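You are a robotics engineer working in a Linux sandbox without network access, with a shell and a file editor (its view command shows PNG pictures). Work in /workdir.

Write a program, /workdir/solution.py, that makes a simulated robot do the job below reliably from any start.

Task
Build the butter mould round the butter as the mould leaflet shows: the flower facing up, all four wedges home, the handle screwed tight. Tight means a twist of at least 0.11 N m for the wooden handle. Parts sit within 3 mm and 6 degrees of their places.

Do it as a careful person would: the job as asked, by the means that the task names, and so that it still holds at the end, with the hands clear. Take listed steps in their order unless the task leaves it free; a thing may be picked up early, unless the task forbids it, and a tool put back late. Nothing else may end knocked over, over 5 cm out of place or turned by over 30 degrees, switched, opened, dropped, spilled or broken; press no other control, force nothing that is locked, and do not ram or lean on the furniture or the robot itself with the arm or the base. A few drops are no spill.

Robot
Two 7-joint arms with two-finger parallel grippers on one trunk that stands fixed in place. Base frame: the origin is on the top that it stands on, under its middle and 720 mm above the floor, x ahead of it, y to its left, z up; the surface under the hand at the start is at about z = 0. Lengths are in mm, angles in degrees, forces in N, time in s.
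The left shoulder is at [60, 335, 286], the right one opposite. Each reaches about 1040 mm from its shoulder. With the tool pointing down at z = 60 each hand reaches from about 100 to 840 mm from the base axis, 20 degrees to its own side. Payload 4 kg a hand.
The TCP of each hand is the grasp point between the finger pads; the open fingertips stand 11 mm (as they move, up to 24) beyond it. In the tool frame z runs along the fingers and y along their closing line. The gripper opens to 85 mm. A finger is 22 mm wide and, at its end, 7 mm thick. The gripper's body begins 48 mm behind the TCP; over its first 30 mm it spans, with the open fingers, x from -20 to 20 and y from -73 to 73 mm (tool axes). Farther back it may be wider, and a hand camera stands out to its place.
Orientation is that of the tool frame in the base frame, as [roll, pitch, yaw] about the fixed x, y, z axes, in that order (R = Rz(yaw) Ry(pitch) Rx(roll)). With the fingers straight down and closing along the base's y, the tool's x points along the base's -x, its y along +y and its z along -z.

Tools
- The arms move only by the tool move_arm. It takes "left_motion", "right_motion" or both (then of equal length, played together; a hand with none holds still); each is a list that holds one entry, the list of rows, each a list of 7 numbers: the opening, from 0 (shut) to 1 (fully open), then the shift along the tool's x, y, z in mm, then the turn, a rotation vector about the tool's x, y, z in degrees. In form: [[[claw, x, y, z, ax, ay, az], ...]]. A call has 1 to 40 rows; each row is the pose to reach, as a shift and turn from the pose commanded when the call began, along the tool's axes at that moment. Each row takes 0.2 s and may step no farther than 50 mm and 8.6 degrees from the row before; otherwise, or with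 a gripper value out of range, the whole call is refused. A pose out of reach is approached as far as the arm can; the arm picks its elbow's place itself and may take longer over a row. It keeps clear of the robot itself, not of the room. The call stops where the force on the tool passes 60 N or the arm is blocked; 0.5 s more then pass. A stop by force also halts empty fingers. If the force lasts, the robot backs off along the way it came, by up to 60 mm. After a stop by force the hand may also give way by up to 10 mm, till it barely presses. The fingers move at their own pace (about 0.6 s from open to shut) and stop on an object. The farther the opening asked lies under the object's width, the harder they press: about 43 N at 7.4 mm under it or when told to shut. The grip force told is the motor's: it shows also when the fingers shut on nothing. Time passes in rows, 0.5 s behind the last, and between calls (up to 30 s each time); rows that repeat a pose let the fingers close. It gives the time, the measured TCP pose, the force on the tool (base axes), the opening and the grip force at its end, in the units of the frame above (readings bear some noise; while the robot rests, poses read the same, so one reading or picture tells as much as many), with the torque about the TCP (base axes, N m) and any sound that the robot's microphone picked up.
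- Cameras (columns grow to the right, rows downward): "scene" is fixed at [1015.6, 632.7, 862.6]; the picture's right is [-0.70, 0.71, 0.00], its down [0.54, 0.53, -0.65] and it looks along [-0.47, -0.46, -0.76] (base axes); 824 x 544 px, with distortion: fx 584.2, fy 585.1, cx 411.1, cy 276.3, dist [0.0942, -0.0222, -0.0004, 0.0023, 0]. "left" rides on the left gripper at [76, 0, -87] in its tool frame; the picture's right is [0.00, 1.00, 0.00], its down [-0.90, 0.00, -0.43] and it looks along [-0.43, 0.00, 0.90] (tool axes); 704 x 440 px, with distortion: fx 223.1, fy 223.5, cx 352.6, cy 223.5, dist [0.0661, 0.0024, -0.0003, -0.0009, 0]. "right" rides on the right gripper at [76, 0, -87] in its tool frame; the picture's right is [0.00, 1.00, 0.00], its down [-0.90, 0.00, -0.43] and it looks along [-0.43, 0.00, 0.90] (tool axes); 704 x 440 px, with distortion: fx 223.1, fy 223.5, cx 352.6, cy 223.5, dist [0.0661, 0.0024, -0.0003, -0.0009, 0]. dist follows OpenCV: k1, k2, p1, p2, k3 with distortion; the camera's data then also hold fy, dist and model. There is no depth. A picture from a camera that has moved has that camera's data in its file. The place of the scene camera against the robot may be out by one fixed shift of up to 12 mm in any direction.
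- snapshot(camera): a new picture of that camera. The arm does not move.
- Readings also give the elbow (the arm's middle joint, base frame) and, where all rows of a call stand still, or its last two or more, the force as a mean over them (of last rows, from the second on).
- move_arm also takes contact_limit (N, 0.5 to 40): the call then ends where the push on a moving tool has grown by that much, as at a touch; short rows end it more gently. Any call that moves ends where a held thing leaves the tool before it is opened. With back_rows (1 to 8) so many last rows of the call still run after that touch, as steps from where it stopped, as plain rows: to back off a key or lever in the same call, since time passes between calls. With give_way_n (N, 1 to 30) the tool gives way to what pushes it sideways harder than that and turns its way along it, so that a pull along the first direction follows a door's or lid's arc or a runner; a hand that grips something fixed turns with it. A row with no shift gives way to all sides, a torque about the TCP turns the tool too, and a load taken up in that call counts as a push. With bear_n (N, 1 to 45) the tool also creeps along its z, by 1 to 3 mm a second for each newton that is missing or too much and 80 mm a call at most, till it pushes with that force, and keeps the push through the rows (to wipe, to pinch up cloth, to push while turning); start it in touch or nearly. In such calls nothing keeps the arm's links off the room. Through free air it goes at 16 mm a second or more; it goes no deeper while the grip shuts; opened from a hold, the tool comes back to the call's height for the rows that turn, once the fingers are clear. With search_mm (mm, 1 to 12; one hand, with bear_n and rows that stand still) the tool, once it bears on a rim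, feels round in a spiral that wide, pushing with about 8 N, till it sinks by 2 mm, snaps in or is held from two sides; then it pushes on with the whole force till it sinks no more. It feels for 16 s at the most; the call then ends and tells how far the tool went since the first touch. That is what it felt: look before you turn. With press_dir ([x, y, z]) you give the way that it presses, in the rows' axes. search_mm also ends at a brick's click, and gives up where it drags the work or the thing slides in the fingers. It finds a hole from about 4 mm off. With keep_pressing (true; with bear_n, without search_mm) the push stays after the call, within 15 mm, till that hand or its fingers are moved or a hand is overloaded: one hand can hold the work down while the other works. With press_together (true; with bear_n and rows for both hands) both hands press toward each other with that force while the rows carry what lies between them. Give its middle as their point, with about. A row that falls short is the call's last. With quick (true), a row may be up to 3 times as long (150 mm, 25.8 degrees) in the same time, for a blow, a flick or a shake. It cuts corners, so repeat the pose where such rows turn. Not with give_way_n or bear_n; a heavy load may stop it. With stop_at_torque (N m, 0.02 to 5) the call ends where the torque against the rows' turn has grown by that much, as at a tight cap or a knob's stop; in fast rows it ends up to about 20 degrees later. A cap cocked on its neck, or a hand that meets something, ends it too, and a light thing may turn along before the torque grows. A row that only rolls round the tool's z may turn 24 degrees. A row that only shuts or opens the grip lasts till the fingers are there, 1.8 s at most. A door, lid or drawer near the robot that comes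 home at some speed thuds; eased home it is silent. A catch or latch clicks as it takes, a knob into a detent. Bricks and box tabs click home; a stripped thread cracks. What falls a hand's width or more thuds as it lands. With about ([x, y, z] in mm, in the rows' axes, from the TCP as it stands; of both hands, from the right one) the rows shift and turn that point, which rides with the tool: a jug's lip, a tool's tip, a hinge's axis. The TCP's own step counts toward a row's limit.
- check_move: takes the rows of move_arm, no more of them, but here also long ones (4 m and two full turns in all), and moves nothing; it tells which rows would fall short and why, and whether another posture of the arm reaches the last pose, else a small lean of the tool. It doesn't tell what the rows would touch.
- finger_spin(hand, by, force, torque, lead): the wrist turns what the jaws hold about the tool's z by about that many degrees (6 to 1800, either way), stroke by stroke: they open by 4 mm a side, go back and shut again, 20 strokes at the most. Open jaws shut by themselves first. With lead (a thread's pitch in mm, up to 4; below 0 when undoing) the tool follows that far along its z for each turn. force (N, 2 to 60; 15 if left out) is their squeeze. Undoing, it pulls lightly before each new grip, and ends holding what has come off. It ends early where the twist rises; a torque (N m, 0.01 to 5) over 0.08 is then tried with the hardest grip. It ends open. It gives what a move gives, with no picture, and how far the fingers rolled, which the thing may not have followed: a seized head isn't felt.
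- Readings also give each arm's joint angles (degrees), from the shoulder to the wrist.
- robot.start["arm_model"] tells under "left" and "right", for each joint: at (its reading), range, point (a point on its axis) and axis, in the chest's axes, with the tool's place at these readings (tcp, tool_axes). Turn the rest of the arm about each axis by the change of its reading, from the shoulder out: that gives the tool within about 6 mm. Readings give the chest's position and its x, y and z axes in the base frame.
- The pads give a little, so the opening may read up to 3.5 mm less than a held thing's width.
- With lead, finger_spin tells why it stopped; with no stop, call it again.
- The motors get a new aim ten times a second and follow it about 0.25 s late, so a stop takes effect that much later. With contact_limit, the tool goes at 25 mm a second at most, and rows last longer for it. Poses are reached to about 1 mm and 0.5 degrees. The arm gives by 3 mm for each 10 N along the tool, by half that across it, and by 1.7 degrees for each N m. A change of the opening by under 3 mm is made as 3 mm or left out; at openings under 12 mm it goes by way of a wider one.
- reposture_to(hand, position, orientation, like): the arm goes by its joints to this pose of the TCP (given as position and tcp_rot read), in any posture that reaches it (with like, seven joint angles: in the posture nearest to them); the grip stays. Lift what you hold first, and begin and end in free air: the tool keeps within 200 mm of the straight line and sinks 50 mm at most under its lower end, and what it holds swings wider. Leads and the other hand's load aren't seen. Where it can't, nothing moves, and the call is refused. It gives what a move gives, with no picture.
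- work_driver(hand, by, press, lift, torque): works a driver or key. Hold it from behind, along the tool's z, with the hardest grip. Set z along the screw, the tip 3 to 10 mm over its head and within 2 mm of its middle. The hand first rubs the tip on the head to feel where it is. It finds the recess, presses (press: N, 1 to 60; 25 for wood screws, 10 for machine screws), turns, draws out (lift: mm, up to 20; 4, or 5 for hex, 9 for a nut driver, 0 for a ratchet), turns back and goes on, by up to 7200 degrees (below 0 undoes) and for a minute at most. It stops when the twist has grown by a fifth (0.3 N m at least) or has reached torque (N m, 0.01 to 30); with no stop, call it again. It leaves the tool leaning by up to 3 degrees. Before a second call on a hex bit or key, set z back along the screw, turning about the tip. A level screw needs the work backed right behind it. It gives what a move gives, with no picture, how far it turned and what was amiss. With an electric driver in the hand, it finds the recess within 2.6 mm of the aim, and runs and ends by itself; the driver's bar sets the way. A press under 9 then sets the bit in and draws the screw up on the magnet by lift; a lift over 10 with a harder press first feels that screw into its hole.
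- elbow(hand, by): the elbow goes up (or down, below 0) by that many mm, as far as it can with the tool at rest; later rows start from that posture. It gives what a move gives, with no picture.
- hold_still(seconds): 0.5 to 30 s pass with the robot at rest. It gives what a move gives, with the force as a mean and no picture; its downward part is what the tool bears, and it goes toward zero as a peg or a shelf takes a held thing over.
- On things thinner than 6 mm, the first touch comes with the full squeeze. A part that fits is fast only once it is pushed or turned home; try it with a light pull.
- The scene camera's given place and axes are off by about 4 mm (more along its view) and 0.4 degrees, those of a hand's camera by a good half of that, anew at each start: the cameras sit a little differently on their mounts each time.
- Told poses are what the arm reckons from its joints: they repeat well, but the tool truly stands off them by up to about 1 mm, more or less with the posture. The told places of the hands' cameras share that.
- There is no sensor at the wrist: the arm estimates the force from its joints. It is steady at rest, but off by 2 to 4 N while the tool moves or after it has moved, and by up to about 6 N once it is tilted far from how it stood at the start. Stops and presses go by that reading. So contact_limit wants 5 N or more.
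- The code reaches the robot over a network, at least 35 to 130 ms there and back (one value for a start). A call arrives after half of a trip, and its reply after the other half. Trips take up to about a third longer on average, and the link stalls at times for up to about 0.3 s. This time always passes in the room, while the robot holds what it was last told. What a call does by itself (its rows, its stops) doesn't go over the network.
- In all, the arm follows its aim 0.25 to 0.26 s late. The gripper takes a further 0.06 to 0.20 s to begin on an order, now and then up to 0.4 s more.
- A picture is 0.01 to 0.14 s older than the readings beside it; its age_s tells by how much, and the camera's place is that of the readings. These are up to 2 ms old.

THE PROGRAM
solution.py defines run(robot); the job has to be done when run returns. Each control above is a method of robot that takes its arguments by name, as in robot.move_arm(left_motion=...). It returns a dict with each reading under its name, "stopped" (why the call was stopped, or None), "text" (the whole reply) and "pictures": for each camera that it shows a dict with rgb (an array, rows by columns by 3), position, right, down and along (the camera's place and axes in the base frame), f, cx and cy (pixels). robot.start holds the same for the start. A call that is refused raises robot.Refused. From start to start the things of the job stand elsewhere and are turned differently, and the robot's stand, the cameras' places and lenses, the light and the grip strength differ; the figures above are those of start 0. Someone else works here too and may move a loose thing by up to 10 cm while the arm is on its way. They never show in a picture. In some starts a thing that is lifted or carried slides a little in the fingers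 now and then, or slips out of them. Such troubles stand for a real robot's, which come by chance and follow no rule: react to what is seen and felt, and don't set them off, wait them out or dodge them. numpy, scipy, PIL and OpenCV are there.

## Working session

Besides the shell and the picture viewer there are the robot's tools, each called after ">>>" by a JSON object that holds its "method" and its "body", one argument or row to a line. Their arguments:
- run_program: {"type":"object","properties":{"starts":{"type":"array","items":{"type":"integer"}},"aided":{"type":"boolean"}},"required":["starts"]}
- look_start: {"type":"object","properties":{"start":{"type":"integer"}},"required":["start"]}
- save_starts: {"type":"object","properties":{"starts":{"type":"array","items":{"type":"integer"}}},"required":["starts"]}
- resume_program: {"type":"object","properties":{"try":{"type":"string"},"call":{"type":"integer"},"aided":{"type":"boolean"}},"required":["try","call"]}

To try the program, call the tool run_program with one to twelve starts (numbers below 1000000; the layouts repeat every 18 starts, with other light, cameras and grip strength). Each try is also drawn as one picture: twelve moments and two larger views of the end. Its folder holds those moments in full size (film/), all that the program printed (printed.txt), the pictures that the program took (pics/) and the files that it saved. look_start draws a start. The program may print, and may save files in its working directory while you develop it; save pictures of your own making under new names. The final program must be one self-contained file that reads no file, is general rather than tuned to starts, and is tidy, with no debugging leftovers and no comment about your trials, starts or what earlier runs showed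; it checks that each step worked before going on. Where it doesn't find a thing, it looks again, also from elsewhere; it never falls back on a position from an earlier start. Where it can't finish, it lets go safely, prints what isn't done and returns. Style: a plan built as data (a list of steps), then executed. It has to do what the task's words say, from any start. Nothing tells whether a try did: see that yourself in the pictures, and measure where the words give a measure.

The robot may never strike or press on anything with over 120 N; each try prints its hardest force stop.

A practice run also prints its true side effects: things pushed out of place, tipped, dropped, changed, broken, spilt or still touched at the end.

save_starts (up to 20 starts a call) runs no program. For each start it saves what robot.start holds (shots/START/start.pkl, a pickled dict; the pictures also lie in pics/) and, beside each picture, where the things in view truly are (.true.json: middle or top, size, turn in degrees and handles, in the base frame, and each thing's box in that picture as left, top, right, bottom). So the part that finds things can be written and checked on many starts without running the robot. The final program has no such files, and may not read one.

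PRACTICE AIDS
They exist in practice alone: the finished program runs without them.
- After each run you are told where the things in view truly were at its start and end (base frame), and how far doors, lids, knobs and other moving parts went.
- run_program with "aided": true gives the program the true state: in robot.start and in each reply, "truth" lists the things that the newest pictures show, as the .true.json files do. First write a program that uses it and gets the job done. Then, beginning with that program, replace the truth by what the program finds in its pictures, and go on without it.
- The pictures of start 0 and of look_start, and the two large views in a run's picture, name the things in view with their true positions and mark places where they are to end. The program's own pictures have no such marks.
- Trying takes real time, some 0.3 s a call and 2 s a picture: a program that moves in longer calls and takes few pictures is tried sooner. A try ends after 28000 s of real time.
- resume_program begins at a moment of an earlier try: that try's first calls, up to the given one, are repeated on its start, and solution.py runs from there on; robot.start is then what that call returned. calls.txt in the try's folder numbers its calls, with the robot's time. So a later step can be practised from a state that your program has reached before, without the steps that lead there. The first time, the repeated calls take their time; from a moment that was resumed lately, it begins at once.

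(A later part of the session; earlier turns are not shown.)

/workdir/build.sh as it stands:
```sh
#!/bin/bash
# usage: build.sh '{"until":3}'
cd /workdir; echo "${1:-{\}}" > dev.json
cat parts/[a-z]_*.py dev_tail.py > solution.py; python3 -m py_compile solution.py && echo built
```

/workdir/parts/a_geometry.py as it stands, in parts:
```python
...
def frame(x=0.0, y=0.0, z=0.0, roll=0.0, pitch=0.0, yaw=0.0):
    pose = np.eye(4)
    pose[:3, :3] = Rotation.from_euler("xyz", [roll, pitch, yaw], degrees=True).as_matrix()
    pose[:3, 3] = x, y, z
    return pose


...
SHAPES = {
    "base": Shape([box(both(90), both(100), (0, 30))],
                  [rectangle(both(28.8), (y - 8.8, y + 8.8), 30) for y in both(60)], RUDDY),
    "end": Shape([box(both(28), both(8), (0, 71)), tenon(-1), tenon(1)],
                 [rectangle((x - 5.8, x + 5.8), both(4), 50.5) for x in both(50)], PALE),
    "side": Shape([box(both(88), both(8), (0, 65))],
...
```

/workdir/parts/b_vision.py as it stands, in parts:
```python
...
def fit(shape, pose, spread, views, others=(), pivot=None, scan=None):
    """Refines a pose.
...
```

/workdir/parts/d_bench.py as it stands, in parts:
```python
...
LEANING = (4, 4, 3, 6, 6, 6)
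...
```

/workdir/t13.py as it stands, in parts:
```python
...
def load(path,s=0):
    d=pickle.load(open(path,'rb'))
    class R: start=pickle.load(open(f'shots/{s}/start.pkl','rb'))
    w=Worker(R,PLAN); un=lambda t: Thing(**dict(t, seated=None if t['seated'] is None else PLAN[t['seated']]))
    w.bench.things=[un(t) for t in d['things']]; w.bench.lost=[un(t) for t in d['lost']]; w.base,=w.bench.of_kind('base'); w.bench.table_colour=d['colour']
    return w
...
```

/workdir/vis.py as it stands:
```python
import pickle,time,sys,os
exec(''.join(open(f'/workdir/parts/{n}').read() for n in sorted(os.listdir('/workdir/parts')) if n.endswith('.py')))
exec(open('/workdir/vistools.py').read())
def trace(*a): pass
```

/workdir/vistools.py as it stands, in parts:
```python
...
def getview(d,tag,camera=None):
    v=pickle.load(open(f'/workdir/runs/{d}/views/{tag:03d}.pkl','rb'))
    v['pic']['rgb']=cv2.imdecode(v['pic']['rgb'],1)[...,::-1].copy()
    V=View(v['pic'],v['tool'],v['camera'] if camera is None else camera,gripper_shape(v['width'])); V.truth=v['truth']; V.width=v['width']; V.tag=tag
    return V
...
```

```bash
cd /workdir; cat parts/f_work.py
```

```text
# ---------------------------------------------------------------- handling the parts

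FAST, STEADY, SLOW, CREEP = 38.0, 22.0, 5.0, 1.5       # mm a row

# Places of the hand to look from: x, y, z and heading over the table, or round a spot.
SURVEY = [(480, 580, 230, 90), (500, 380, 230, 90), (510, 170, 230, 90), (510, -30, 220, 90),
          (510, -60, 200, 0), (560, 200, 220, 0), (580, 480, 220, 0), (400, 560, 230, 0)]
ROUND_THE_BASE = [(0, 0, 200, 0), (0, 0, 135, 90), (0, 0, 135, 0), (0, 0, 135, -90)]
ROUND_A_SPOT = [(20, 60, 170, 90), (-30, 60, 170, 0), (30, -40, 170, 0), (-30, -50, 170, -90)]
SHIFTS = [(0, 0), (45, 50), (-40, -45), (-35, 50), (45, -45)]
NUDGES = [(0, 0), (0.8, 0.4), (-0.5, -0.4)]
SOFT_SQUEEZE = 1.45         # the farthest under the butter's width that the fingers are asked to shut
LEAST_CHANGE = 2.25         # of the opening, that is still made (as 3 mm)
TWIST, PITCH, STROKE = 0.16, 2, 155     # for the handle: N m, mm a turn and degrees at a time
MOST_SURVEYS, MOST_SETBACKS = 7, 24


class Worker:
    def __init__(self, robot, plan):
        self.hand, self.bench, self.plan = Hand(robot), Bench(), plan
        self.base = next(thing for thing in self.bench.lost if thing.kind == "base")
        self.held = self.grip = self.taken_from = None      # grip is the held thing's pose in the tool's frame
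        self.surveys = self.setbacks = self.fruitless = 0

    # ---- getting about

    def clearance(self, tool, opening, floor=0.0):
        solids = [(gripper_shape(round(opening)), tool)] + ([(self.held.shape, tool @ self.grip)] if self.held else [])
        return min(min(self.bench.clearance(shape, pose, self.held), carry(pose, shape.corners)[:, 2].min() - floor)
                   for shape, pose in solids)

    def go(self, *legs, touch=None):
        """Moves the hand and what it holds; with touch it ends at a push of so many N. Returns whether it got there."""
        hand, thing, width = self.hand, self.held, self.hand.width
        arrived = hand.move(*legs, **({"contact_limit": touch} if touch else {}))
        if thing:
            thing.pose = hand.pose @ self.grip
            if hand.width < width - 3 or not hand.holds_something():
                raise Setback(f"the {thing.kind} has slipped", thing)
        if hand.stopped and not (touch or "left the tool" in hand.stopped):
            raise Setback(f"the arm was {hand.stopped}", thing)
        return arrived

    def bring(self, *legs, touch=None):
        """Like go, with poses of the held thing."""
        return self.go(*((pose @ inv(self.grip), stride) for pose, stride in legs), touch=touch)

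    def travel(self, goal):
        """Goes up, across and down to the goal by the lowest way that is clear; the hand turns while it hangs plumb."""
        hand = self.hand
        for _ in range(3):
            start, opening = hand.aim, max(hand.width, hand.opening)
            floor = 30 * (norm(start[:2, 3] - goal[:2, 3]) > 90)
            for height in np.arange(min(start[2, 3], goal[2, 3]), 420, 8):
                across = [raised(pose, max(0, height - pose[2, 3])) for pose in (start, goal)]
                if abs(wrist_angle(start) - wrist_angle(goal)) > 15:
                    across[1:1] = map(plumb, list(across))
                poses = [across[0], *(pose for ends in itertools.pairwise(across) for pose in between(*ends, 25))]
                if all(self.clearance(pose, opening, floor) > 14 for pose in poses[::-1]):
                    break
            stops = [pose for pose, after in itertools.pairwise([*across, goal])
                     if min(norm(change_between(pose, other)) for other in (start, after)) > 3] + [goal]
            if self.go(*((pose, STEADY if self.held else FAST) for pose in stops)):
                return

    def look_from(self, pose):
        if self.hand.is_contorted():
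            self.hand.straighten()
        while self.clearance(pose, self.hand.opening) < 15:
            pose = raised(pose, 8)
        self.travel(pose)
        self.hand.raise_elbow()
        return self.hand.look()

    def look_round(self, places, x=0.0, y=0.0):
        return [self.look_from(frame(x, y) @ downward(*place)) for place in places]

    # ---- finding things

    def survey(self):
        """Looks over the whole table for what is missing, each time from other places and more thoroughly."""
        hand, bench = self.hand, self.bench
        hand.opening = FULL_OPENING
        if not self.surveys:
            hand.make_ready()
        views = self.look_round(SURVEY, *SHIFTS[self.surveys % len(SHIFTS)])
        self.surveys += 1
        if bench.table_colour is None:
            views += self.calibrate(views)
        bench.take_stock(views)
        if self.surveys > 1:
            self.search(views, WORK_AREA, 1 + (self.surveys > 4))

    def calibrate(self, views):
        """Finds the base, and from close views of it how the camera sits on the hand; returns one of those views."""
        hand, shape = self.hand, self.base.shape
        colour = np.median(np.vstack([hues(view.image[::8, ::8])[view.free[::8, ::8] > 0.9] for view in views]), 0)
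        for _, pose in Map(shape, views, WORK_AREA, colour).candidates(resting(shape), np.arange(-90, 90, 2), 3):
            close = self.look_round(ROUND_THE_BASE, *pose[:2, 3])
            found, error = calibrate(pose, close)
            trace("calibrated", found, change_between(np.eye(4), error))
            if found.quality > 0.6:
                hand.camera_error, self.bench.table_colour = error, colour
                self.bench.place(self.base, found.pose)
                for view in views:
                    view.camera = told_camera(view.picture) @ error
                return close[-1:]
        raise Setback("the base has not been found")

    def search(self, views, area, depth=3):
        """Searches pictures for the things that were lost in an area; a find is believed only after a closer look."""
        bench = self.bench
        while lost := [thing for thing in bench.lost if is_within(thing.middle, area)]:
            hints = {thing.kind: [self.seat_of(step) for step in self.open_steps() if step.kind == thing.kind] for thing in lost}
            for thing in lost:
                hints[thing.kind].append(thing.pose)
            if not any(self.believe(suspect, views) for suspect in bench.suspects(views, area, hints, depth)):
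                self.fruitless += depth > 1
                return
            self.fruitless = 0

    def believe(self, suspect, views):
        """Looks closely at a suspect, adds those views to the others, and takes it for a lost thing if they bear it out."""
        bench, height = self.bench, carry(suspect.pose, suspect.shape.corners)[:, 2].max() + 55
        place = np.clip(suspect.middle[:2], *np.transpose(HANDY_AREA))
        close = [self.look_from(downward(*place, height, heading) @ frame(-25, heading / 5)) for heading in (-90, 0, 90)]
        views += close
        found = max((bench.refit(Thing(suspect.kind, raised(suspect.pose, lift)), close, (2, 2, 2, 0, 0, 0))
                     for lift in range(-12, 13, 4)), key=lambda found: found.quality)
        trace("suspect", suspect, found, close)
        count = len(bench.lost)
        if found.quality > max(0.44, 0.55 - 0.02 * self.fruitless):
            bench.admit([(suspect.kind, found)])
        return len(bench.lost) < count

    def look_again(self, spot, doubtful=None):
        """Looks round a spot, checks what stands there and searches it for what has gone."""
        bench, area = self.bench, around(spot, 140)
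        self.hand.opening = FULL_OPENING
        place = np.clip(spot[:2], *np.transpose(HANDY_AREA)) + 0.4 * np.array(SHIFTS[self.setbacks % len(SHIFTS)])
        views = self.look_round(ROUND_A_SPOT, *place)
        bench.lose(doubtful)
        self.search(views, area, 1)
        bench.review(views, area)
        self.search(views, area)

    # ---- picking up and putting down

    def fetch(self, thing, step, aside=False):
        """Picks a part up to fit it, or only sets it aside; one that lies fallen is first set upright in the open."""
        for _ in range(8):
            plan = thing.misses < 2 and self.approach(thing, step, aside)
            if not plan:
                self.draw_out(thing)
                continue
            (grip, place, is_seat), self.taken_from = plan, thing.pose
            thing.misses, thing.seated = thing.misses + 1, None
            self.grasp(thing, grip)
            thing.misses = 0
            self.lift()
            if is_seat:
                self.grip = self.grip @ inv(place) @ self.seat_of(step)
                return
            self.set_down(place)
            if aside:
                return
        raise Setback(f"the {thing.kind} could not be set upright", thing)

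    def clear_the_way(self, thing, step):
        """Sets aside what has fallen onto a part or onto its seat."""
        seat, grip = self.seat_of(step), USUAL_GRIPS[thing.kind][0]
        solids = [(thing.shape, raised(seat, height)) for height in (2, 30)] + [(gripper_shape(round(grip.width)), seat @ grip.tool)]
        for _ in range(4):
            if other := self.bench.in_the_way(thing, solids):
                self.fetch(other, step, aside=True)

    def approach(self, thing, step, aside):
        """Plans a grip and brings the fingers before the thing, looking at it from two places."""
        for _ in range(3):
            plan = GripPlanner(self.bench, thing, self.seat_of(step)).plan(aside)
            if not plan:
                return None
            grip = plan[0]
            tool, self.hand.opening = thing.pose @ grip.tool, grip.opening
            back = frame(z=carry(inv(grip.tool), thing.shape.corners)[:, 2].min() - fingertip(grip.width) - 20)
            beside = downward(*thing.middle[:2], (tool @ back)[2, 3] + 25, heading_of(tool)) @ frame(-55, 35)
            views = [self.look_from(beside), self.look_from(tool @ back)]
            found = self.bench.refit(thing, views, SHOVE)
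            trace("inspect", thing, found, views)
            if found.quality + found.latest < 0.95:
                raise Setback(f"the {thing.kind} is not where it was", thing)
            self.bench.place(thing, found.pose)
            if norm(change_between(tool, thing.pose @ grip.tool) / [4, 4, 4, 8, 8, 8]) < 1:
                break
        self.go((thing.pose @ grip.tool @ back, STEADY))
        return plan

    def draw_out(self, thing):
        """Presses the shut fingers lightly on a thing that they cannot take, and slides it to where it lies freer."""
        hand, thing.misses = self.hand, 0
        start, end = GripPlanner(self.bench, thing).drag()
        hand.opening = 0
        self.travel(raised(start, 30))
        if thing.kind == "butter":
            self.go((raised(start, 5), SLOW), (raised(start, -1.2), 1), touch=5)
        elif not self.go((raised(start, 5), SLOW), (raised(start, -4), 1), touch=6):
            self.go((raised(hand.aim, -3), 1))
        self.go((raised(end, hand.aim[2, 3] - end[2, 3]), 4), touch=14)
        thing.pose = frame(*(hand.pose - start)[:2, 3]) @ thing.pose
        self.go((raised(hand.aim, 30), 15))
        self.look_again(thing.middle, thing)
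        if thing in self.bench.lost:
            raise Setback(f"the {thing.kind} is not where it was")

    def grasp(self, thing, grip):
        """Goes in along the fingers and shuts them."""
        hand, tool, width = self.hand, thing.pose @ grip.tool, grip.width
        self.go((tool, SLOW), touch=8)
        if norm(change_between(tool, hand.pose)) > 4.5:
            raise Setback(f"the fingers did not get to the {thing.kind}", thing)
        if thing.kind == "butter":
            width = self.shut_softly(width)
        else:
            hand.set_opening(0)
        if not (hand.holds_something() and -4 < hand.width - width < 2):
            raise Setback(f"the fingers missed the {thing.kind}", thing)
        self.held = thing
        self.grip = inv(tool @ from_change(change_between(tool, hand.pose) * [1, 0, 1, 0, 1, 0])) @ thing.pose

    def shut_softly(self, width):
        """Squares the butter between the fingers; then they make their least step from just off its faces,
        anew till they hold with about 2 N. Returns the width that they have met."""
        hand = self.hand
        hand.set_opening(width + 0.3)
        for attempt in range(14):
            hand.set_opening(width + 5 + 0.37 * attempt % 1)
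            hand.set_opening(width + 0.8 - 0.1 * (attempt % 3))
            hand.set_opening(max(hand.width - LEAST_CHANGE, width - SOFT_SQUEEZE))
            squeeze = hand.felt_squeeze()
            trace("soft", hand.width, squeeze)
            if squeeze > 1.9 - 0.05 * attempt:
                break
            if hand.width < width - 0.9:
                width -= 0.1 if squeeze > 0.6 else 0.8
        return width

    def lift(self):
        """Raises the held thing; one that has fallen under something is first drawn out sideways."""
        start, opening = self.hand.aim, self.hand.width
        least = min(self.clearance(start, opening), 0) - 2

        def is_open(free):
            return all(self.clearance(pose, opening) > least for pose in between(start, free, 6) + between(free, raised(free, 48), 8))

        if self.held.posture != self.held.habit.posture and not is_open(start):
            ways = (frame(*shift) @ start for reach in (15, 30, 50) for shift in ring(reach, 2, 8))
            self.go((next(filter(is_open, ways), start), SLOW))
        self.go((raised(self.hand.aim, 14), 8))

    def set_down(self, pose, hover=42):
        """Lowers the held thing till it rests; if something is in the way, it goes back where it came from."""
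        thing = self.held
        for pose in (pose, self.taken_from):
            self.travel(raised(pose, hover) @ inv(self.grip))
            self.see_held(self.hand.look())
            depth = 30 * (thing.kind == "wedge" and pose[2, 2] > 0.9)       # of a hole in the rail
            self.bring((raised(pose, depth + 4), SLOW), (raised(pose, depth - 4), CREEP), (raised(pose, -4), 3), touch=6)
            if thing.middle[2] < carry(pose, thing.shape.middle)[2] + 6 + depth / 2:
                break
        self.let_go()
        thing.move_to(pose)

    def let_go(self, room=14, back=40):
        hand, self.held = self.hand, None
        hand.set_opening(hand.width + room)
        self.go((hand.aim @ frame(z=-back), 15))

    def free_the_hand(self):
        """Puts down what is held, in the open or where it came from, and draws the fingers back."""
        hand, thing = self.hand, self.held
        hand.send(np.zeros((2, 6)))
        if thing and hand.holds_something() and self.taken_from is not None:
            rest = min((resting(thing.shape, *thing.posture) @ turn for turn in (np.eye(4), HALF_TURN)),
                       key=lambda rest: norm(rest[2, :3] - thing.pose[2, :3]))
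            places = itertools.islice(self.bench.free_places(thing, rest), 12)
            self.set_down(min(places, key=lambda place: strain(place @ inv(self.grip)), default=self.taken_from), 100)
        else:
            self.let_go(8 * (hand.squeeze > 0.7))

    # ---- looking at the work

    def see_held(self, view):
        """Updates how the held thing sits in the fingers, as it may have slid; returns whether it was made out."""
        thing, pose = self.held, view.tool @ self.grip
        pivot, others = view.tool @ frame(z=fingertip(self.hand.width) - 10), self.bench.solids(thing)
        found = fit(thing.shape, pose, (0.5, 0.3, 0.6, 0.2, 0.3, 0.4), [view], others, pivot)
        slid = fit(thing.shape, pose, (3, 0.5, 3, 0.5, 3, 2), [view], others, pivot, (8, 0, 13, 0, 12, 0))
        trace("held", thing, found, [view], slid.quality, change_between(pivot, slid.pose @ inv(pose) @ pivot))
        found = unless_beaten(found, slid, 0.06)
        if found.quality > 0.4:
            self.grip, thing.pose = inv(view.tool) @ found.pose, found.pose
        return found.quality > 0.4

    def see_mould(self, view, kind=None):
        """Updates the place of the base with all that is fitted, and then those of the fitted parts of one kind."""
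        bench, base = self.bench, self.base
        fitted = [thing for thing in bench.things if thing.seated]
        mould = base.shape.joined_by([(thing.shape, inv(base.pose) @ thing.pose) for thing in fitted])
        found = fit(mould, base.pose, (2, 2, 0.2, 0.03, 0.03, 1), [view], bench.solids(base, *fitted), scan=(12, 12, 0, 0, 0, 5))
        trace("base", base, found, [view])
        if found.quality < 0.33:
            raise Setback("the base is not where it was", base)
        bench.place(base, found.pose)
        for thing in bench.of_kind(kind):
            if thing.seated:
                found = fit(thing.shape, thing.pose, (0.3, 0.3, 0.1, 0.1, 0.1, 0.3), [view], bench.solids(thing))
                trace("base:host", thing, found, [view], change_between(thing.pose, found.pose))
                if found.quality > 0.55:
                    thing.pose = found.pose
                elif found.quality < 0.47 and found.count > 55 and not bench.is_locked(thing):
                    raise Setback(f"the {thing.seated.name} has left its place", thing)

    def seat_of(self, step):
        """Where a part belongs; it shares the play of the ends in their slots, or that of the lid."""
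        seat = self.base.pose @ step.seat
        hosts = [thing for thing in self.bench.of_kind(step.host) if thing.seated]
        weights = np.array([1 / norm(host.middle[:2] - seat[:2, 3]).clip(1) ** 4 for host in hosts])
        for host, weight in zip(hosts, weights / weights.sum()):
            seat[:2, 3] += weight * (host.pose - self.base.pose @ host.seated.seat)[:2, 3]
        return seat

    def is_near_seat(self, thing, step, limits=(3, 3, 3, 6)):
        """Whether a part is square to its seat, and within limits of it along the seat's axes and in tilt."""
        there = inv(self.seat_of(step)) @ thing.pose
        square = thing.kind == "handle" or abs(there[0, 1]) < 0.1
        return square and (np.r_[abs(there[:3, 3]), angle_between(there[:3, 2], UP)] < limits).all()

    def line_up(self, step, far, near):
        """Brings the held part before its seat, looking from the far place and then from the near one."""
        self.travel(self.seat_of(step) @ far @ inv(self.grip))
        for _ in range(4):
            view = self.hand.look()
            if not self.see_held(view):
                raise Setback(f"the {step.name} does not sit in the fingers as it should", self.held)
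            self.see_mould(view, step.host)
            goal = self.seat_of(step) @ near
            if norm(change_between(goal, self.held.pose)) < 2:
                break
            self.bring((goal, SLOW), touch=8)
        return self.seat_of(step)

    def confirm(self, thing, step):
        """Looks whether a part sits in its seat, from a second and a third place if one does not tell."""
        seat, views = self.seat_of(step), []
        heading, thing.pose = np.clip(heading_of(self.hand.aim), -100, 100), seat
        for shift in ((-45, 35), (-30, -45), (10, 10)):
            height = carry(seat, thing.shape.corners)[:, 2].max() + 40
            views.append(self.look_from(downward(*seat[:2, 3], height, heading) @ frame(*shift)))
            self.see_mould(views[-1])
            seat, others = self.seat_of(step), self.bench.solids(thing)
            found = fit(thing.shape, seat, (2, 2, 1.5, 1, 1, 2), views, others)
            trace("confirm", thing, found, views, change_between(seat, found.pose))
            if found.quality > max(thing.habit.sure, 0.55 - 0.05 * len(views)) and self.is_near_seat(Thing(thing.kind, found.pose), step):
                thing.pose, thing.seated = fit(thing.shape, seat, (0.5, 0.5, 0.1, 0.05, 0.05, 0.5), views, others).pose, step
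                return
        raise Setback(f"the {step.name} does not sit in its place", thing)

    # ---- the ways in which parts are fitted

    def sink(self, step):
        """Lowers the held part into its seat, feeling for anything in its way."""
        for nudge in NUDGES:
            seat = self.line_up(step, frame(z=step.entry + 28), frame(z=step.entry + 4)) @ frame(*nudge)
            self.bring((raised(seat, step.entry + 2), 2), (raised(seat, step.entry - 4), CREEP),
                       (raised(seat, min(step.entry - 4, 3)), np.clip(step.entry / 8, CREEP, SLOW)),
                       (raised(seat, -1), CREEP), touch=6)
            trace("down", change_between(seat, self.held.pose))
            if self.held.pose[2, 3] - seat[2, 3] < step.play[2] - 1:
                return
            self.bring((raised(seat, step.entry + 8), SLOW))
        raise Setback(f"the {step.name} does not go into its place")

    def release(self, thing, step):
        if self.held:
            self.let_go()

    def let_settle(self, floor):
        """Lets the held part stand level on the floor that it touches, and takes it again."""
        hand, thing, width = self.hand, self.held, self.hand.width
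        hand.set_opening(width + 5)
        hand.set_opening(0)
        if abs(hand.width - width) > 2:
            raise Setback(f"the {thing.kind} has slipped", thing)
        level = frame(*thing.pose[:2, 3], floor, yaw=bearing(thing.pose[:, 0]))
        found = fit(thing.shape, level, (1, 0.3, 0.02, 0.02, 0.02, 0.3), [hand.look()], self.bench.solids(thing))
        trace("settled", thing, found, change_between(level, found.pose))
        self.grip, thing.pose = inv(hand.pose) @ found.pose, found.pose

    def hang_on_tenons(self, step):
        """Stands the held side on the base and slides it onto the tenons, as far as the fingers leave room."""
        out = np.sign(step.seat[0, 3])
        for along, up in NUDGES:
            seat = self.line_up(step, frame(y=out * 52, z=18), frame(y=out * 44, z=4))
            self.bring((seat @ frame(y=out * 44, z=-4), CREEP), touch=5)
            trace("touched", change_between(seat, self.held.pose))
            self.let_settle(seat[2, 3])
            self.bring(*((seat @ frame(along, out * distance, 0.7 + up), stride)
                         for distance, stride in ((41, CREEP), (33, CREEP), (20, 3))), touch=9)
            trace("slid", change_between(seat, self.held.pose))
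            if abs(change_between(seat, self.held.pose)[1]) < 29:
                return self.let_go(7, 32)
            self.bring((seat @ frame(y=out * 46, z=0.7), SLOW))
        raise Setback(f"the {step.name} does not go onto the tenons")

    def push_home(self, side, step):
        """Takes a side by its top edge and pushes it against the ends."""
        out, seat = np.sign(step.seat[0, 3]), self.seat_of(step)
        side.pose = seat @ frame(y=(inv(seat) @ side.pose)[1, 3])
        self.hand.opening, self.taken_from = SIDE_TOP_GRIP.opening, None
        self.see_mould(self.look_from(raised(side.pose @ SIDE_TOP_GRIP.tool, 36)), step.host)
        seat = self.seat_of(step)
        self.grasp(side, SIDE_TOP_GRIP)
        for push in (6, 9, 12):
            self.bring((seat @ frame(y=-out * 0.7, z=0.4), 2.5), touch=push)
            trace("home", change_between(seat, side.pose))
            if out * change_between(seat, side.pose)[1] < 1:
                break
        self.let_go(7, 30)

    def screw_tight(self, handle, step):
        """Turns the handle down, each stroke from the middle of the mould; at a second attempt it is loosened first."""
        hand, grip, again = self.hand, USUAL_GRIPS["handle"][0], not self.held
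        middle = (self.seat_of(step) + self.base.pose @ step.seat)[:2, 3] / 2
        tool = downward(*middle, (handle.pose @ grip.tool if again else hand.pose)[2, 3], 60)
        self.held = None
        hand.set_opening(grip.width + 12)
        if again:
            self.travel(raised(tool @ frame(yaw=STROKE), 48))
            self.go((tool @ frame(yaw=STROKE), SLOW), touch=8)
            hand.spin(-STROKE, lead=-PITCH)
            hand.set_opening(grip.width + 12)
        for stroke in range(12):
            self.go((raised(tool, -PITCH * stroke * STROKE / 360), SLOW))
            hand.spin(STROKE, lead=PITCH, torque=TWIST)
            trace("spun", hand.stopped, hand.pose)
            if "twist" in (hand.stopped or ""):
                return self.let_go(6, 45)
        raise Setback("the handle does not get tight", handle)

    def close_up(self, handle, step):
        """Pushes the sides, which the twist has spread, back against the ends with the shut fingers."""
        handle.pose, self.hand.opening = self.seat_of(step), 0
        for out in (1, -1):
            before, against = (self.base.pose @ downward(out * x, 0, 84 + fingertip(0)) for x in (62, 54.3))
            self.travel(raised(before, 25))
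            self.go((before, SLOW), (against, CREEP), touch=8)
            self.go((before, SLOW), (raised(before, 25), 15))

    # ---- working through the plan

    def open_steps(self):
        return [step for step in self.plan if not any(thing.seated is step for thing in self.bench.things)]

    def part_for(self, step):
        """The loose part that is to go in next; the table is surveyed while something is missing."""
        bench = self.bench
        for _ in range(2):
            needed = {"base", step.kind} & set(bench.lost_kinds())
            if bench.lost and self.surveys < (MOST_SURVEYS if needed else 2):
                self.survey()
        loose = [thing for thing in bench.of_kind(step.kind) if not thing.seated]
        for thing in bench.lost:
            if thing is self.base or thing.kind == step.kind and not loose:
                raise Setback(f"the {thing.kind} has not been found", thing)
        return min(loose, key=lambda thing: norm(thing.middle - self.seat_of(step)[:3, 3]))

    def perform(self, step):
        thing = self.part_for(step)
        if not self.is_near_seat(thing, step, step.play):
            self.clear_the_way(thing, step)
            self.fetch(thing, step)
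            step.begin(self, step)
        for finish in step.finish:
            finish(self, thing, step)
        self.confirm(thing, step)
        if not self.open_steps():
            self.look_again(self.base.middle)

    def recover(self, setback):
        """Frees the hand, and looks again at what a setback has put in doubt."""
        doubtful, spot = setback.thing, self.hand.pose[:3, 3]
        self.free_the_hand()
        if self.bench.things:
            self.look_again(doubtful.middle if doubtful else spot, doubtful)

    def withdraw(self):
        """Puts down whatever is held and takes the hand away from the work."""
        try:
            if self.held:
                self.free_the_hand()
            self.travel(downward(*REST))
        except Setback as setback:
            print(f"Setback: {setback}.")
            self.hand.set_opening(FULL_OPENING)
```

```bash
cd /workdir; cat t24.py; time python3 t24.py 036_start35 039_start20 2>&1 | tail -50; nproc; ls runs | tail -12
```

```text
# offline first survey: t24.py run_dir...
from vis import *
import glob
for d in sys.argv[1:]:
    S=sorted(glob.glob(f'runs/{d}/state*.pkl'),key=lambda f:int(f.split('state')[1][:-4])); st=pickle.load(open(S[0],'rb'))
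    tags=sorted(int(os.path.basename(f)[:-4]) for f in glob.glob(f'runs/{d}/views/*.pkl'))
    V=[getview(d,t) for t in tags[:8]+tags[11:12]]
    for v in V: v.camera=told_camera(v.picture)@st['err']
    b=Bench(); b.table_colour=st['colour']; b.place(b.lost[0],next(t['pose'] for t in st['things'] if t['kind']=='base'))
    t=time.time(); b.take_stock(V); truth=sum((v.truth for v in V),[])
    print(d,round(time.time()-t),b.lost_kinds(),[(t.kind,round(terr(t.kind,t.pose,truth),1) if truth else t.middle[:2].round().tolist()) for t in b.things if not truth or terr(t.kind,t.pose,truth)>2.5])
036_start35 57 [] [('base', [500.0, 200.0]), ('plate', [523.0, 364.0]), ('side', [609.0, -83.0]), ('end', [490.0, -68.0]), ('end', [430.0, -60.0]), ('side', [550.0, -76.0]), ('lid', [520.0, 534.0]), ('handle', [404.0, 386.0]), ('wedge', [617.0, 520.0]), ('wedge', [620.0, 381.0]), ('leaflet', [270.0, 223.0]), ('butter', [521.0, 448.0]), ('wedge', [618.0, 474.0]), ('wedge', [619.0, 428.0]), ('board', [524.0, -73.0]), ('rack', [513.0, 450.0])]
039_start20 47 [] [('side', np.float64(3.1)), ('leaflet', np.float64(20.9))]
2
036_start19
036_start34
036_start35
036_start49
038_start104
038_start112
038_start19
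038_start35
039_start20
039_start21
039_start22
039_start23
real	1m49.294s
user	1m23.739s
sys	0m2.530s
```

```bash
cd /workdir; ls runs/039_start21/state*.pkl runs/039_start23/state*.pkl | tr '\n' ' '; ./build.sh '{"patience":12,"draws":4,"resume":"/workdir/runs/039_start21/state160.pkl"}'; python3 ev.py runs/039_start21 | head -60
```

```text
runs/039_start21/state113.pkl runs/039_start21/state149.pkl runs/039_start21/state160.pkl runs/039_start21/state179.pkl runs/039_start21/state275.pkl runs/039_start21/state304.pkl runs/039_start21/state324.pkl runs/039_start21/state335.pkl runs/039_start21/state353.pkl runs/039_start21/state431.pkl runs/039_start21/state450.pkl runs/039_start21/state47.pkl runs/039_start21/state485.pkl runs/039_start21/state503.pkl runs/039_start21/state538.pkl runs/039_start21/state556.pkl runs/039_start21/state563.pkl runs/039_start21/state58.pkl runs/039_start21/state581.pkl runs/039_start21/state618.pkl runs/039_start21/state636.pkl runs/039_start21/state671.pkl runs/039_start21/state689.pkl runs/039_start21/state726.pkl runs/039_start21/state744.pkl runs/039_start21/state76.pkl runs/039_start21/state779.pkl runs/039_start21/state825.pkl runs/039_start21/state846.pkl runs/039_start21/state879.pkl runs/039_start21/state900.pkl runs/039_start21/state95.pkl runs/039_start23/state110.pkl runs/039_start23/state128.pkl runs/039_start23/state146.pkl runs/039_start23/state165.pkl runs/039_start23/state188.pkl runs/039_start23/state201.pkl runs/039_start23/state248.pkl runs/039_start23/state260.pkl runs/039_start23/state306.pkl runs/039_start23/state318.pkl runs/039_start23/state319.pkl runs/039_start23/state333.pkl runs/039_start23/state334.pkl runs/039_start23/state347.pkl runs/039_start23/state348.pkl runs/039_start23/state361.pkl runs/039_start23/state362.pkl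 runs/039_start23/state375.pkl runs/039_start23/state376.pkl runs/039_start23/state389.pkl runs/039_start23/state390.pkl runs/039_start23/state410.pkl runs/039_start23/state457.pkl runs/039_start23/state47.pkl runs/039_start23/state507.pkl runs/039_start23/state536.pkl runs/039_start23/state547.pkl runs/039_start23/state566.pkl runs/039_start23/state58.pkl runs/039_start23/state653.pkl runs/039_start23/state664.pkl runs/039_start23/state70.pkl built
##### runs/039_start21Traceback (most recent call last):
  File "/workdir/ev.py", line 5, in <module>
    for l in open(f'/workdir/runs/{d}/log.txt'):
             ~~~~^^^^^^^^^^^^^^^^^^^^^^^^^^^^^^
FileNotFoundError: [Errno 2] No such file or directory: '/workdir/runs/runs/039_start21/log.txt'
```

>>> {"method": "resume_program", "body": {
  "try": "039_start21",
  "call": 160
}}

```text
start 21: the program ran to its end; ended at 1402 s after 491 calls; force stops 0; side effects: none; picture: runs/040_start21/film.png
truly, at the start (base frame, mm): mould end middle [480.0, -72.0, 46.0], turned 178.0 degrees; mould side middle [600.0, -77.0, 43.0], turned 88.0 degrees; mould end middle [420.0, -70.0, 46.0], turned 178.0 degrees; mould side middle [540.0, -74.0, 43.0], turned 88.0 degrees; locking wedge middle [611.0, 395.0, 47.0], turned 91.0 degrees; locking wedge middle [610.0, 441.0, 47.0], turned 91.0 degrees; locking wedge middle [609.0, 487.0, 47.0], turned 91.0 degrees; locking wedge middle [608.0, 533.0, 47.0], turned 91.0 degrees; flower plate middle [443.0, 364.0, 18.0], turned -170.0 degrees; cold butter block middle [513.0, 461.0, 29.0], turned -179.0 degrees; mould lid middle [511.0, 546.0, 32.0], turned -179.0 degrees; wooden handle middle [647.0, 256.0, 17.0], turned 36.0 degrees; butter board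 middle [505.0, 461.0, 21.0], turned 91.0 degrees; mould leaflet middle [255.0, 209.0, 133.0], turned 92.0 degrees; mould wall board middle [515.0, -73.0, 5.0], turned 88.0 degrees; mould base middle [500.0, 200.0, 15.0], turned 90.0 degrees
truly, at the end (base frame, mm): mould end middle [500.0, 260.0, 60.0], turned -90.0 degrees; mould side middle [536.0, 200.0, 63.0], turned 90.0 degrees; mould end middle [500.0, 140.0, 60.0], turned -90.0 degrees; mould side middle [464.0, 201.0, 63.0], turned 90.0 degrees; locking wedge middle [551.0, 260.0, 80.0], turned 89.0 degrees; locking wedge middle [551.0, 140.0, 80.0], turned 90.0 degrees; locking wedge middle [450.0, 260.0, 80.0], turned 89.0 degrees; locking wedge middle [449.0, 140.0, 80.0], turned 90.0 degrees; flower plate middle [500.0, 200.0, 38.0], turned 90.0 degrees; mould lid middle [500.0, 200.0, 105.0], turned 89.0 degrees; wooden handle middle [500.0, 200.0, 140.0], turned 124.0 degrees; butter board middle [505.0, 461.0, 21.0], turned 91.0 degrees; mould base middle [500.0, 200.0, 15.0], turned 90.0 degrees; mould leaflet middle [254.0, 209.0, 133.0], turned 92.0 degrees
Setback: resumed.
Setback: the wedge is not where it was.
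Setback: the handle has slipped.
The mould is built.
cpu 430 calls 651
```

```bash
cd /workdir; python3 ev.py 040_start21 | cut -c1-220 | head -50; ./build.sh '{"patience":12,"draws":4,"resume":"/workdir/runs/039_start23/state188.pkl"}'
```

```text
##### 040_start21
!resumed@161 LOST  ['side'] <end 506 139 27 0 -7 1 eNone q.77> <side 355 153 7 60 0 90 eNone q.75> 
[1 right end @187] g g 
[3 butter @231] g 
[4 near side @261] DRAG LOST  ['side'] <side 414 65 41 122 0 -85 eNone q.75> g g g g 
[5 far side @375] g 
[6 far left wedge @404] g 
[7 far right wedge @424] g 
[8 near left wedge @442] g 
[9 near right wedge @462] g !wedge is not where it was@467 <wedge 608 532 11 0 0 3 eNone q.63> @485 g 
[10 lid @509] g 
[11 handle @527] g !handle has slipped@538 <handle 691 290 14 0 85 -45 eNone q.67> @557 g g g g 
built
```

>>> {"method": "resume_program", "body": {
  "try": "039_start23",
  "call": 188
}}

```text
start 23: the program ran to its end; ended at 1184 s after 347 calls; force stops 0; side effects: none; picture: runs/041_start23/film.png
truly, at the start (base frame, mm): mould end middle [474.0, -78.0, 46.0], turned -172.0 degrees; mould side middle [593.0, -61.0, 43.0], turned 98.0 degrees; mould end middle [415.0, -86.0, 46.0], turned -172.0 degrees; mould side middle [534.0, -69.0, 43.0], turned 98.0 degrees; locking wedge middle [622.0, 396.0, 47.0], turned 88.0 degrees; locking wedge middle [623.0, 442.0, 47.0], turned 88.0 degrees; locking wedge middle [625.0, 488.0, 47.0], turned 88.0 degrees; locking wedge middle [626.0, 534.0, 47.0], turned 88.0 degrees; flower plate middle [647.0, 300.0, 14.0], turned -104.0 degrees; cold butter block middle [527.0, 468.0, 29.0], turned 178.0 degrees; mould lid middle [530.0, 553.0, 32.0], turned 178.0 degrees; wooden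 handle middle [668.0, 434.0, 17.0], turned 40.0 degrees; butter board middle [519.0, 469.0, 21.0], turned 88.0 degrees; mould leaflet middle [254.0, 232.0, 133.0], turned 90.0 degrees; mould wall board middle [509.0, -73.0, 5.0], turned 98.0 degrees; mould base middle [500.0, 200.0, 15.0], turned 90.0 degrees
truly, at the end (base frame, mm): mould end middle [501.0, 259.0, 60.0], turned -91.0 degrees; mould side middle [536.0, 199.0, 63.0], turned 89.0 degrees; mould end middle [500.0, 140.0, 60.0], turned -91.0 degrees; mould side middle [464.0, 201.0, 63.0], turned 89.0 degrees; locking wedge middle [552.0, 259.0, 80.0], turned 90.0 degrees; locking wedge middle [550.0, 139.0, 80.0], turned 90.0 degrees; locking wedge middle [450.0, 259.0, 80.0], turned 90.0 degrees; locking wedge middle [450.0, 140.0, 80.0], turned 89.0 degrees; mould lid middle [500.0, 199.0, 105.0], turned 89.0 degrees; wooden handle middle [500.0, 199.0, 140.0], turned -2.0 degrees; butter board middle [519.0, 469.0, 21.0], turned 88.0 degrees; mould leaflet middle [254.0, 232.0, 133.0], turned 90.0 degrees; mould base middle [500.0, 200.0, 15.0], turned 90.0 degrees
Setback: resumed.
The mould is built.
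cpu 150 calls 535
```

```bash
cd /workdir; python3 ev.py 041_start23 | cut -c1-260 | head -30
```

```text
##### 041_start23
!resumed@189 LOST  ['butter'] <end 500 261 25 10 0 0 eNone q.77> <butter 488 298 35 0 -44 -90 eNone q.77> 
[0 left end @214] g g 
[3 butter @260] g 
[4 near side @296] g 
[5 far side @325] g 
[6 far left wedge @354] g 
[7 far right wedge @374] g 
[8 near left wedge @392] g 
[9 near right wedge @416] g 
[10 lid @434] g 
[11 handle @452] g g g 
```

View /workdir/runs/041_start23/film.png

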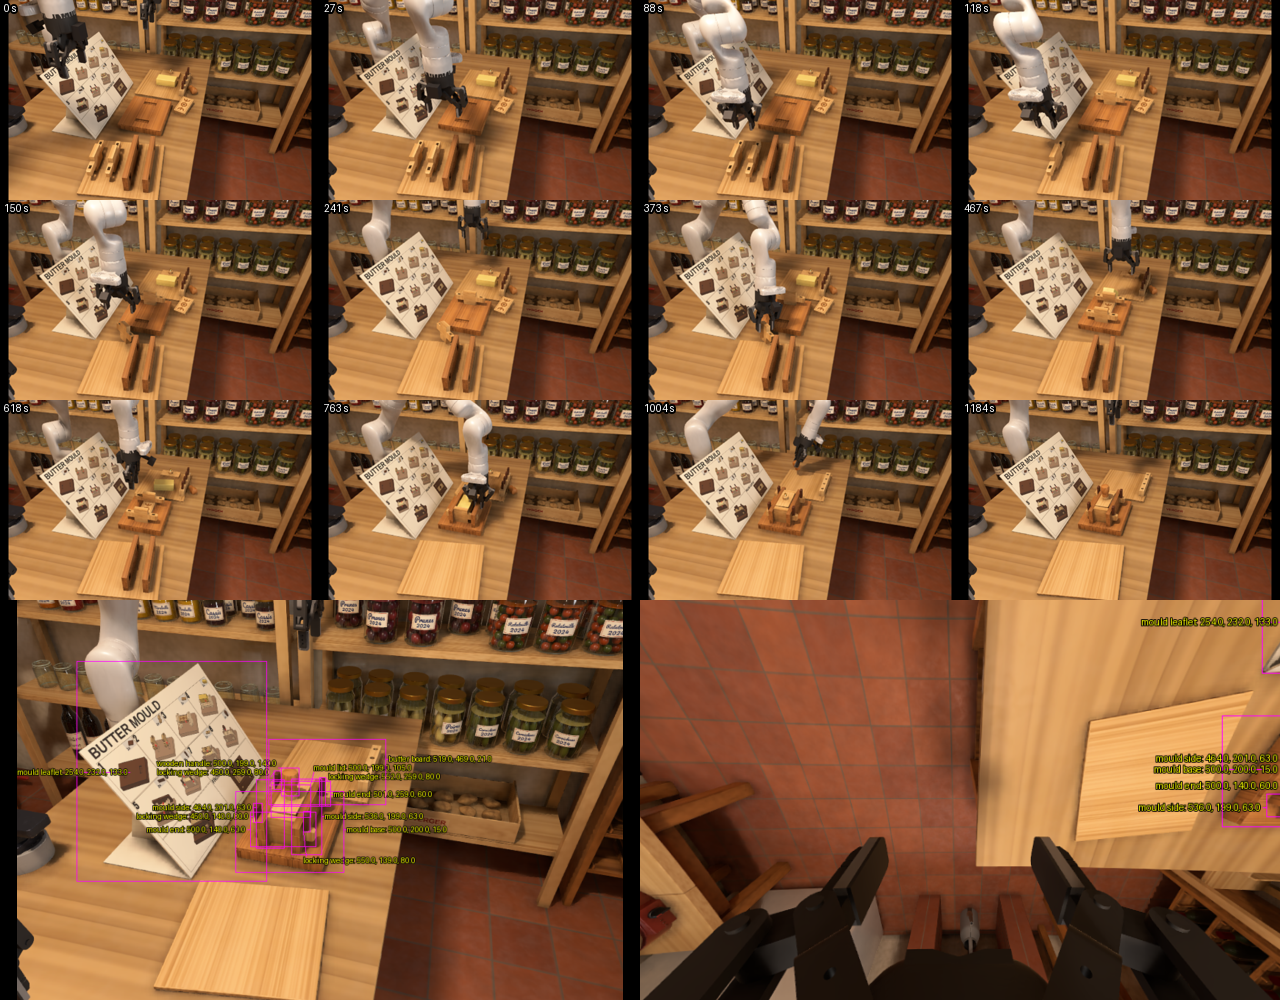

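```bash
cd /workdir; grep -H -E "suspect: plate|confirm: plate" runs/0[2-4]*/log.txt | sed 's/runs\///; s/log.txt: *//' | cut -c1-190 | tail -42; cat vis.py | head -40
```

```text
021_start10/confirm: plate[499.2  199.58  29.99  -0.05  -0.   -90.09] terr=1.0 q=0.91 l=91 n=189 [499.32 198.3   30.53  -0.63  -0.82 -90.11] [ 0.95 -0.2   0.48 -0.56 -0.82  0.02]  fit#26
021_start11/confirm: plate[499.71 200.37  30.02  -0.04  -0.06 -90.07] terr=1.4 q=0.90 l=90 n=187 [499.13 198.87  30.49  -0.99  -1.08 -90.14] [ 1.01 -0.44  0.37 -0.96 -1.02 -0.09]  fit#25
021_start12/confirm: plate[500.14 199.98  30.51   0.02   0.02 -89.77] terr=1.0 q=0.88 l=88 n=186 [500.51 199.67  30.81  -0.96  -1.54 -90.1 ] [ 0.43  0.09  0.59 -0.98 -1.56 -0.34]  fit#25
021_start9/confirm: plate[499.92 199.71  30.14  -0.    -0.03 -90.13] terr=1.1 q=0.89 l=89 n=190 [499.78 199.45  30.77  -1.05  -1.32 -90.39] [ 0.29 -0.24  0.72 -1.04 -1.28 -0.24]  fit#25
030_start11/confirm: plate[499.26 200.    29.72  -0.04  -0.02 -90.08] terr=0.8 q=0.90 l=90 n=186 [498.8  199.    30.34  -1.08  -1.42 -90.16] [ 0.49 -0.34  0.53 -1.05 -1.39 -0.1 ]  fit#25
030_start13/confirm: plate[499.54 199.87  30.36   0.    -0.01 -89.96] terr=0.6 q=0.89 l=89 n=186 [499.35 199.83  31.03  -0.94  -0.93 -90.14] [ 0.2  -0.57  0.67 -0.93 -0.92 -0.15]  fit#26
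030_start14/confirm: plate[499.71 200.01  30.35  -0.01   0.05 -90.21] terr=0.5 q=0.89 l=89 n=187 [499.34 199.17  31.02  -1.04  -0.81 -90.31] [ 0.53 -0.52  0.78 -1.02 -0.87 -0.13]  fit#25
030_start15/confirm: plate[499.39 199.54  30.2   -0.     0.03 -90.18] terr=0.8 q=0.87 l=87 n=186 [499.07 199.45  30.41  -0.71  -1.35 -90.49] [ 0.33 -0.32  0.33 -0.71 -1.39 -0.29]  fit#41
033_start16/confirm: plate[499.02 200.07  30.2   -0.02   0.01 -89.81] terr=1.0 q=0.87 l=87 n=190 [499.54 199.88  31.25  -0.95  -1.2  -90.15] [ 0.71  0.24  0.75 -0.95 -1.2  -0.37]  fit#28
034_start17/suspect: plate[499.05 286.93  52.64 178.23  -6.62 105.45] terr=9.4 q=0.65 l=21 n=229 [498.36 287.07  51.92 178.34  -4.01 105.78]  fit#1
034_start17/suspect: plate[ 520.24  532.17   25.12 -179.81   -0.02    0.96] terr=158.3 q=0.76 l=76 n=244 [ 519.41  532.6    24.82 -179.98   -0.06    0.91]  fit#23
036_start34/confirm: plate[500.4  198.98  30.06  -0.06  -0.01 -90.08] q=0.88 l=88 n=192 [499.63 197.81  30.34  -1.06  -1.26 -90.32] [ 0.84 -0.91  0.08 -0.98 -1.27 -0.26]  fit#25
036_start49/confirm: plate[499.51 199.47  30.32   0.05   0.04 -90.07] q=0.88 l=88 n=186 [499.25 198.83  31.13  -0.9   -0.97 -90.34] [ 0.44 -0.29  0.67 -0.95 -1.01 -0.33]  fit#27
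038_start104/confirm: plate[500.83 199.01  30.09   0.05   0.04 -89.98] q=0.86 l=86 n=186 [500.22 198.73  30.54  -0.74  -1.36 -90.36] [ 0.29 -0.63  0.56 -0.8  -1.4  -0.36]  fit#31
038_start112/confirm: plate[500.4  199.66  30.27   0.05  -0.01 -89.85] q=0.90 l=90 n=187 [500.71 198.84  30.89  -0.77  -1.45 -90.17] [ 0.72  0.06  0.59 -0.85 -1.43 -0.34]  fit#25
038_start19/confirm: plate[499.3  199.83  30.11  -0.02  -0.06 -89.93] q=0.91 l=91 n=191 [499.44 199.01  30.57  -0.58  -1.68 -90.39] [ 0.53 -0.22  0.59 -0.55 -1.61 -0.46]  fit#25
038_start35/confirm: plate[500.19 200.89  30.32   0.01  -0.01 -89.73] q=0.88 l=88 n=190 [500.62 200.23  30.64  -0.89  -1.12 -89.97] [ 0.78  0.16  0.19 -0.9  -1.1  -0.13]  fit#25
039_start20/suspect: plate[ 474.5   340.45   37.35 -169.95    7.75  144.83] terr=1.0 q=0.85 l=75 n=275 [ 474.67  340.43   37.04 -169.28    7.64  144.69]  fit#20
039_start20/suspect: plate[ 486.42  381.91   61.28   46.58  -89.97 -129.16] terr=1.1 q=0.64 l=66 n=244 [ 486.46  381.84   60.85 -177.27  -89.97   93.95]  fit#24
039_start20/suspect: plate[382.48 668.98   0.39   0.04  -0.   -41.5 ] terr=1.2 q=0.86 l=87 n=699 [382.45 668.9    0.34   0.01  -0.06 -41.48]  fit#28
039_start20/confirm: plate[500.13 200.67  30.17  -0.03   0.02 -90.31] terr=1.1 q=0.90 l=90 n=189 [500.16 200.01  30.53  -0.89  -1.08 -90.49] [ 0.5   0.09  0.39 -0.85 -1.11 -0.21]  fit#39
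039_start21/confirm: plate[500.12 199.24  30.32  -0.05  -0.01 -89.89] terr=0.4 q=0.90 l=90 n=186 [499.63 198.35  30.68  -1.12  -1.25 -89.84] [ 0.79 -0.6   0.51 -1.09 -1.22  0.01]  fit#27
039_start22/confirm: plate[500.15 199.46  30.05   0.01  -0.01 -89.98] terr=0.5 q=0.89 l=89 n=184 [500.26 198.52  30.71  -0.53  -1.1  -90.01] [ 0.93 -0.07  0.57 -0.55 -1.1  -0.04]  fit#27
039_start23/confirm: plate[500.5  199.91  30.07  -0.05   0.02 -89.72] terr=1.0 q=0.90 l=90 n=186 [500.54 199.15  30.46  -1.1   -0.89 -89.91] [ 0.88 -0.37  0.36 -1.05 -0.92 -0.2 ]  fit#28
import pickle,time,sys,os
exec(''.join(open(f'/workdir/parts/{n}').read() for n in sorted(os.listdir('/workdir/parts')) if n.endswith('.py')))
exec(open('/workdir/vistools.py').read())
def trace(*a): pass
```

```bash
cd /workdir; cat > t27.py <<'E'
from vis import *
import glob
for f in ['runs/039_start20/fits/020.pkl','runs/039_start20/fits/024.pkl','runs/039_start20/fits/028.pkl','runs/034_start17/fits/001.pkl','runs/039_start20/fits/039.pkl']+[x for d in ('038_start104','038_start112','038_start19','038_start35','036_start34','036_start49','039_start22') for x in sorted(glob.glob(f'runs/{d}/fits/*.pkl')) if (lambda r:r['kind']=='plate' and r['tag'] in('inspect','confirm'))(pickle.load(open(x,'rb')))]:
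    r=pickle.load(open(f,'rb')); d=f.split('/')[1]
    V=[getview(d,t) for t in r['views']]
    for v,c in zip(V,r['cameras']): v.camera=c
    sh=SHAPES['plate']; O=[(SHAPES[k],p) for k,p in r['others']]
    a=fit(sh,r['pose'],LEANING,V,O); b=fit(sh,r['pose']@frame(z=16,roll=180),LEANING,V,O)
    print(d,r['tag'],'up' if r['pose'][2,2]>.5 else 'down' if r['pose'][2,2]<-.5 else 'side',f"same {a.quality:.2f} n={a.count} | flipped {b.quality:.2f} n={b.count}")
E
python3 t27.py
```

```text
039_start20 suspect down same 0.85 n=266 | flipped 0.86 n=704
039_start20 suspect side same 0.63 n=247 | flipped 0.46 n=268
039_start20 suspect up same 0.86 n=700 | flipped 0.89 n=271
034_start17 suspect down same 0.65 n=229 | flipped 0.41 n=659
039_start20 confirm up same 0.91 n=188 | flipped 0.90 n=71
038_start104 inspect up same 0.83 n=436 | flipped 0.83 n=153
038_start104 confirm up same 0.87 n=186 | flipped 0.90 n=78
038_start112 inspect up same 0.86 n=429 | flipped 0.79 n=176
038_start112 confirm up same 0.90 n=186 | flipped 0.88 n=68
038_start19 inspect up same 0.84 n=428 | flipped 0.86 n=155
038_start19 confirm up same 0.91 n=190 | flipped 0.89 n=77
038_start35 inspect up same 0.78 n=412 | flipped 0.65 n=161
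038_start35 confirm up same 0.89 n=188 | flipped 0.90 n=68
036_start34 inspect up same 0.79 n=470 | flipped 0.79 n=163
036_start34 confirm up same 0.88 n=190 | flipped 0.92 n=77
036_start49 inspect up same 0.83 n=426 | flipped 0.86 n=165
036_start49 confirm up same 0.89 n=184 | flipped 0.88 n=56
039_start22 inspect up same 0.87 n=429 | flipped 0.90 n=159
039_start22 confirm up same 0.89 n=184 | flipped 0.88 n=66
```

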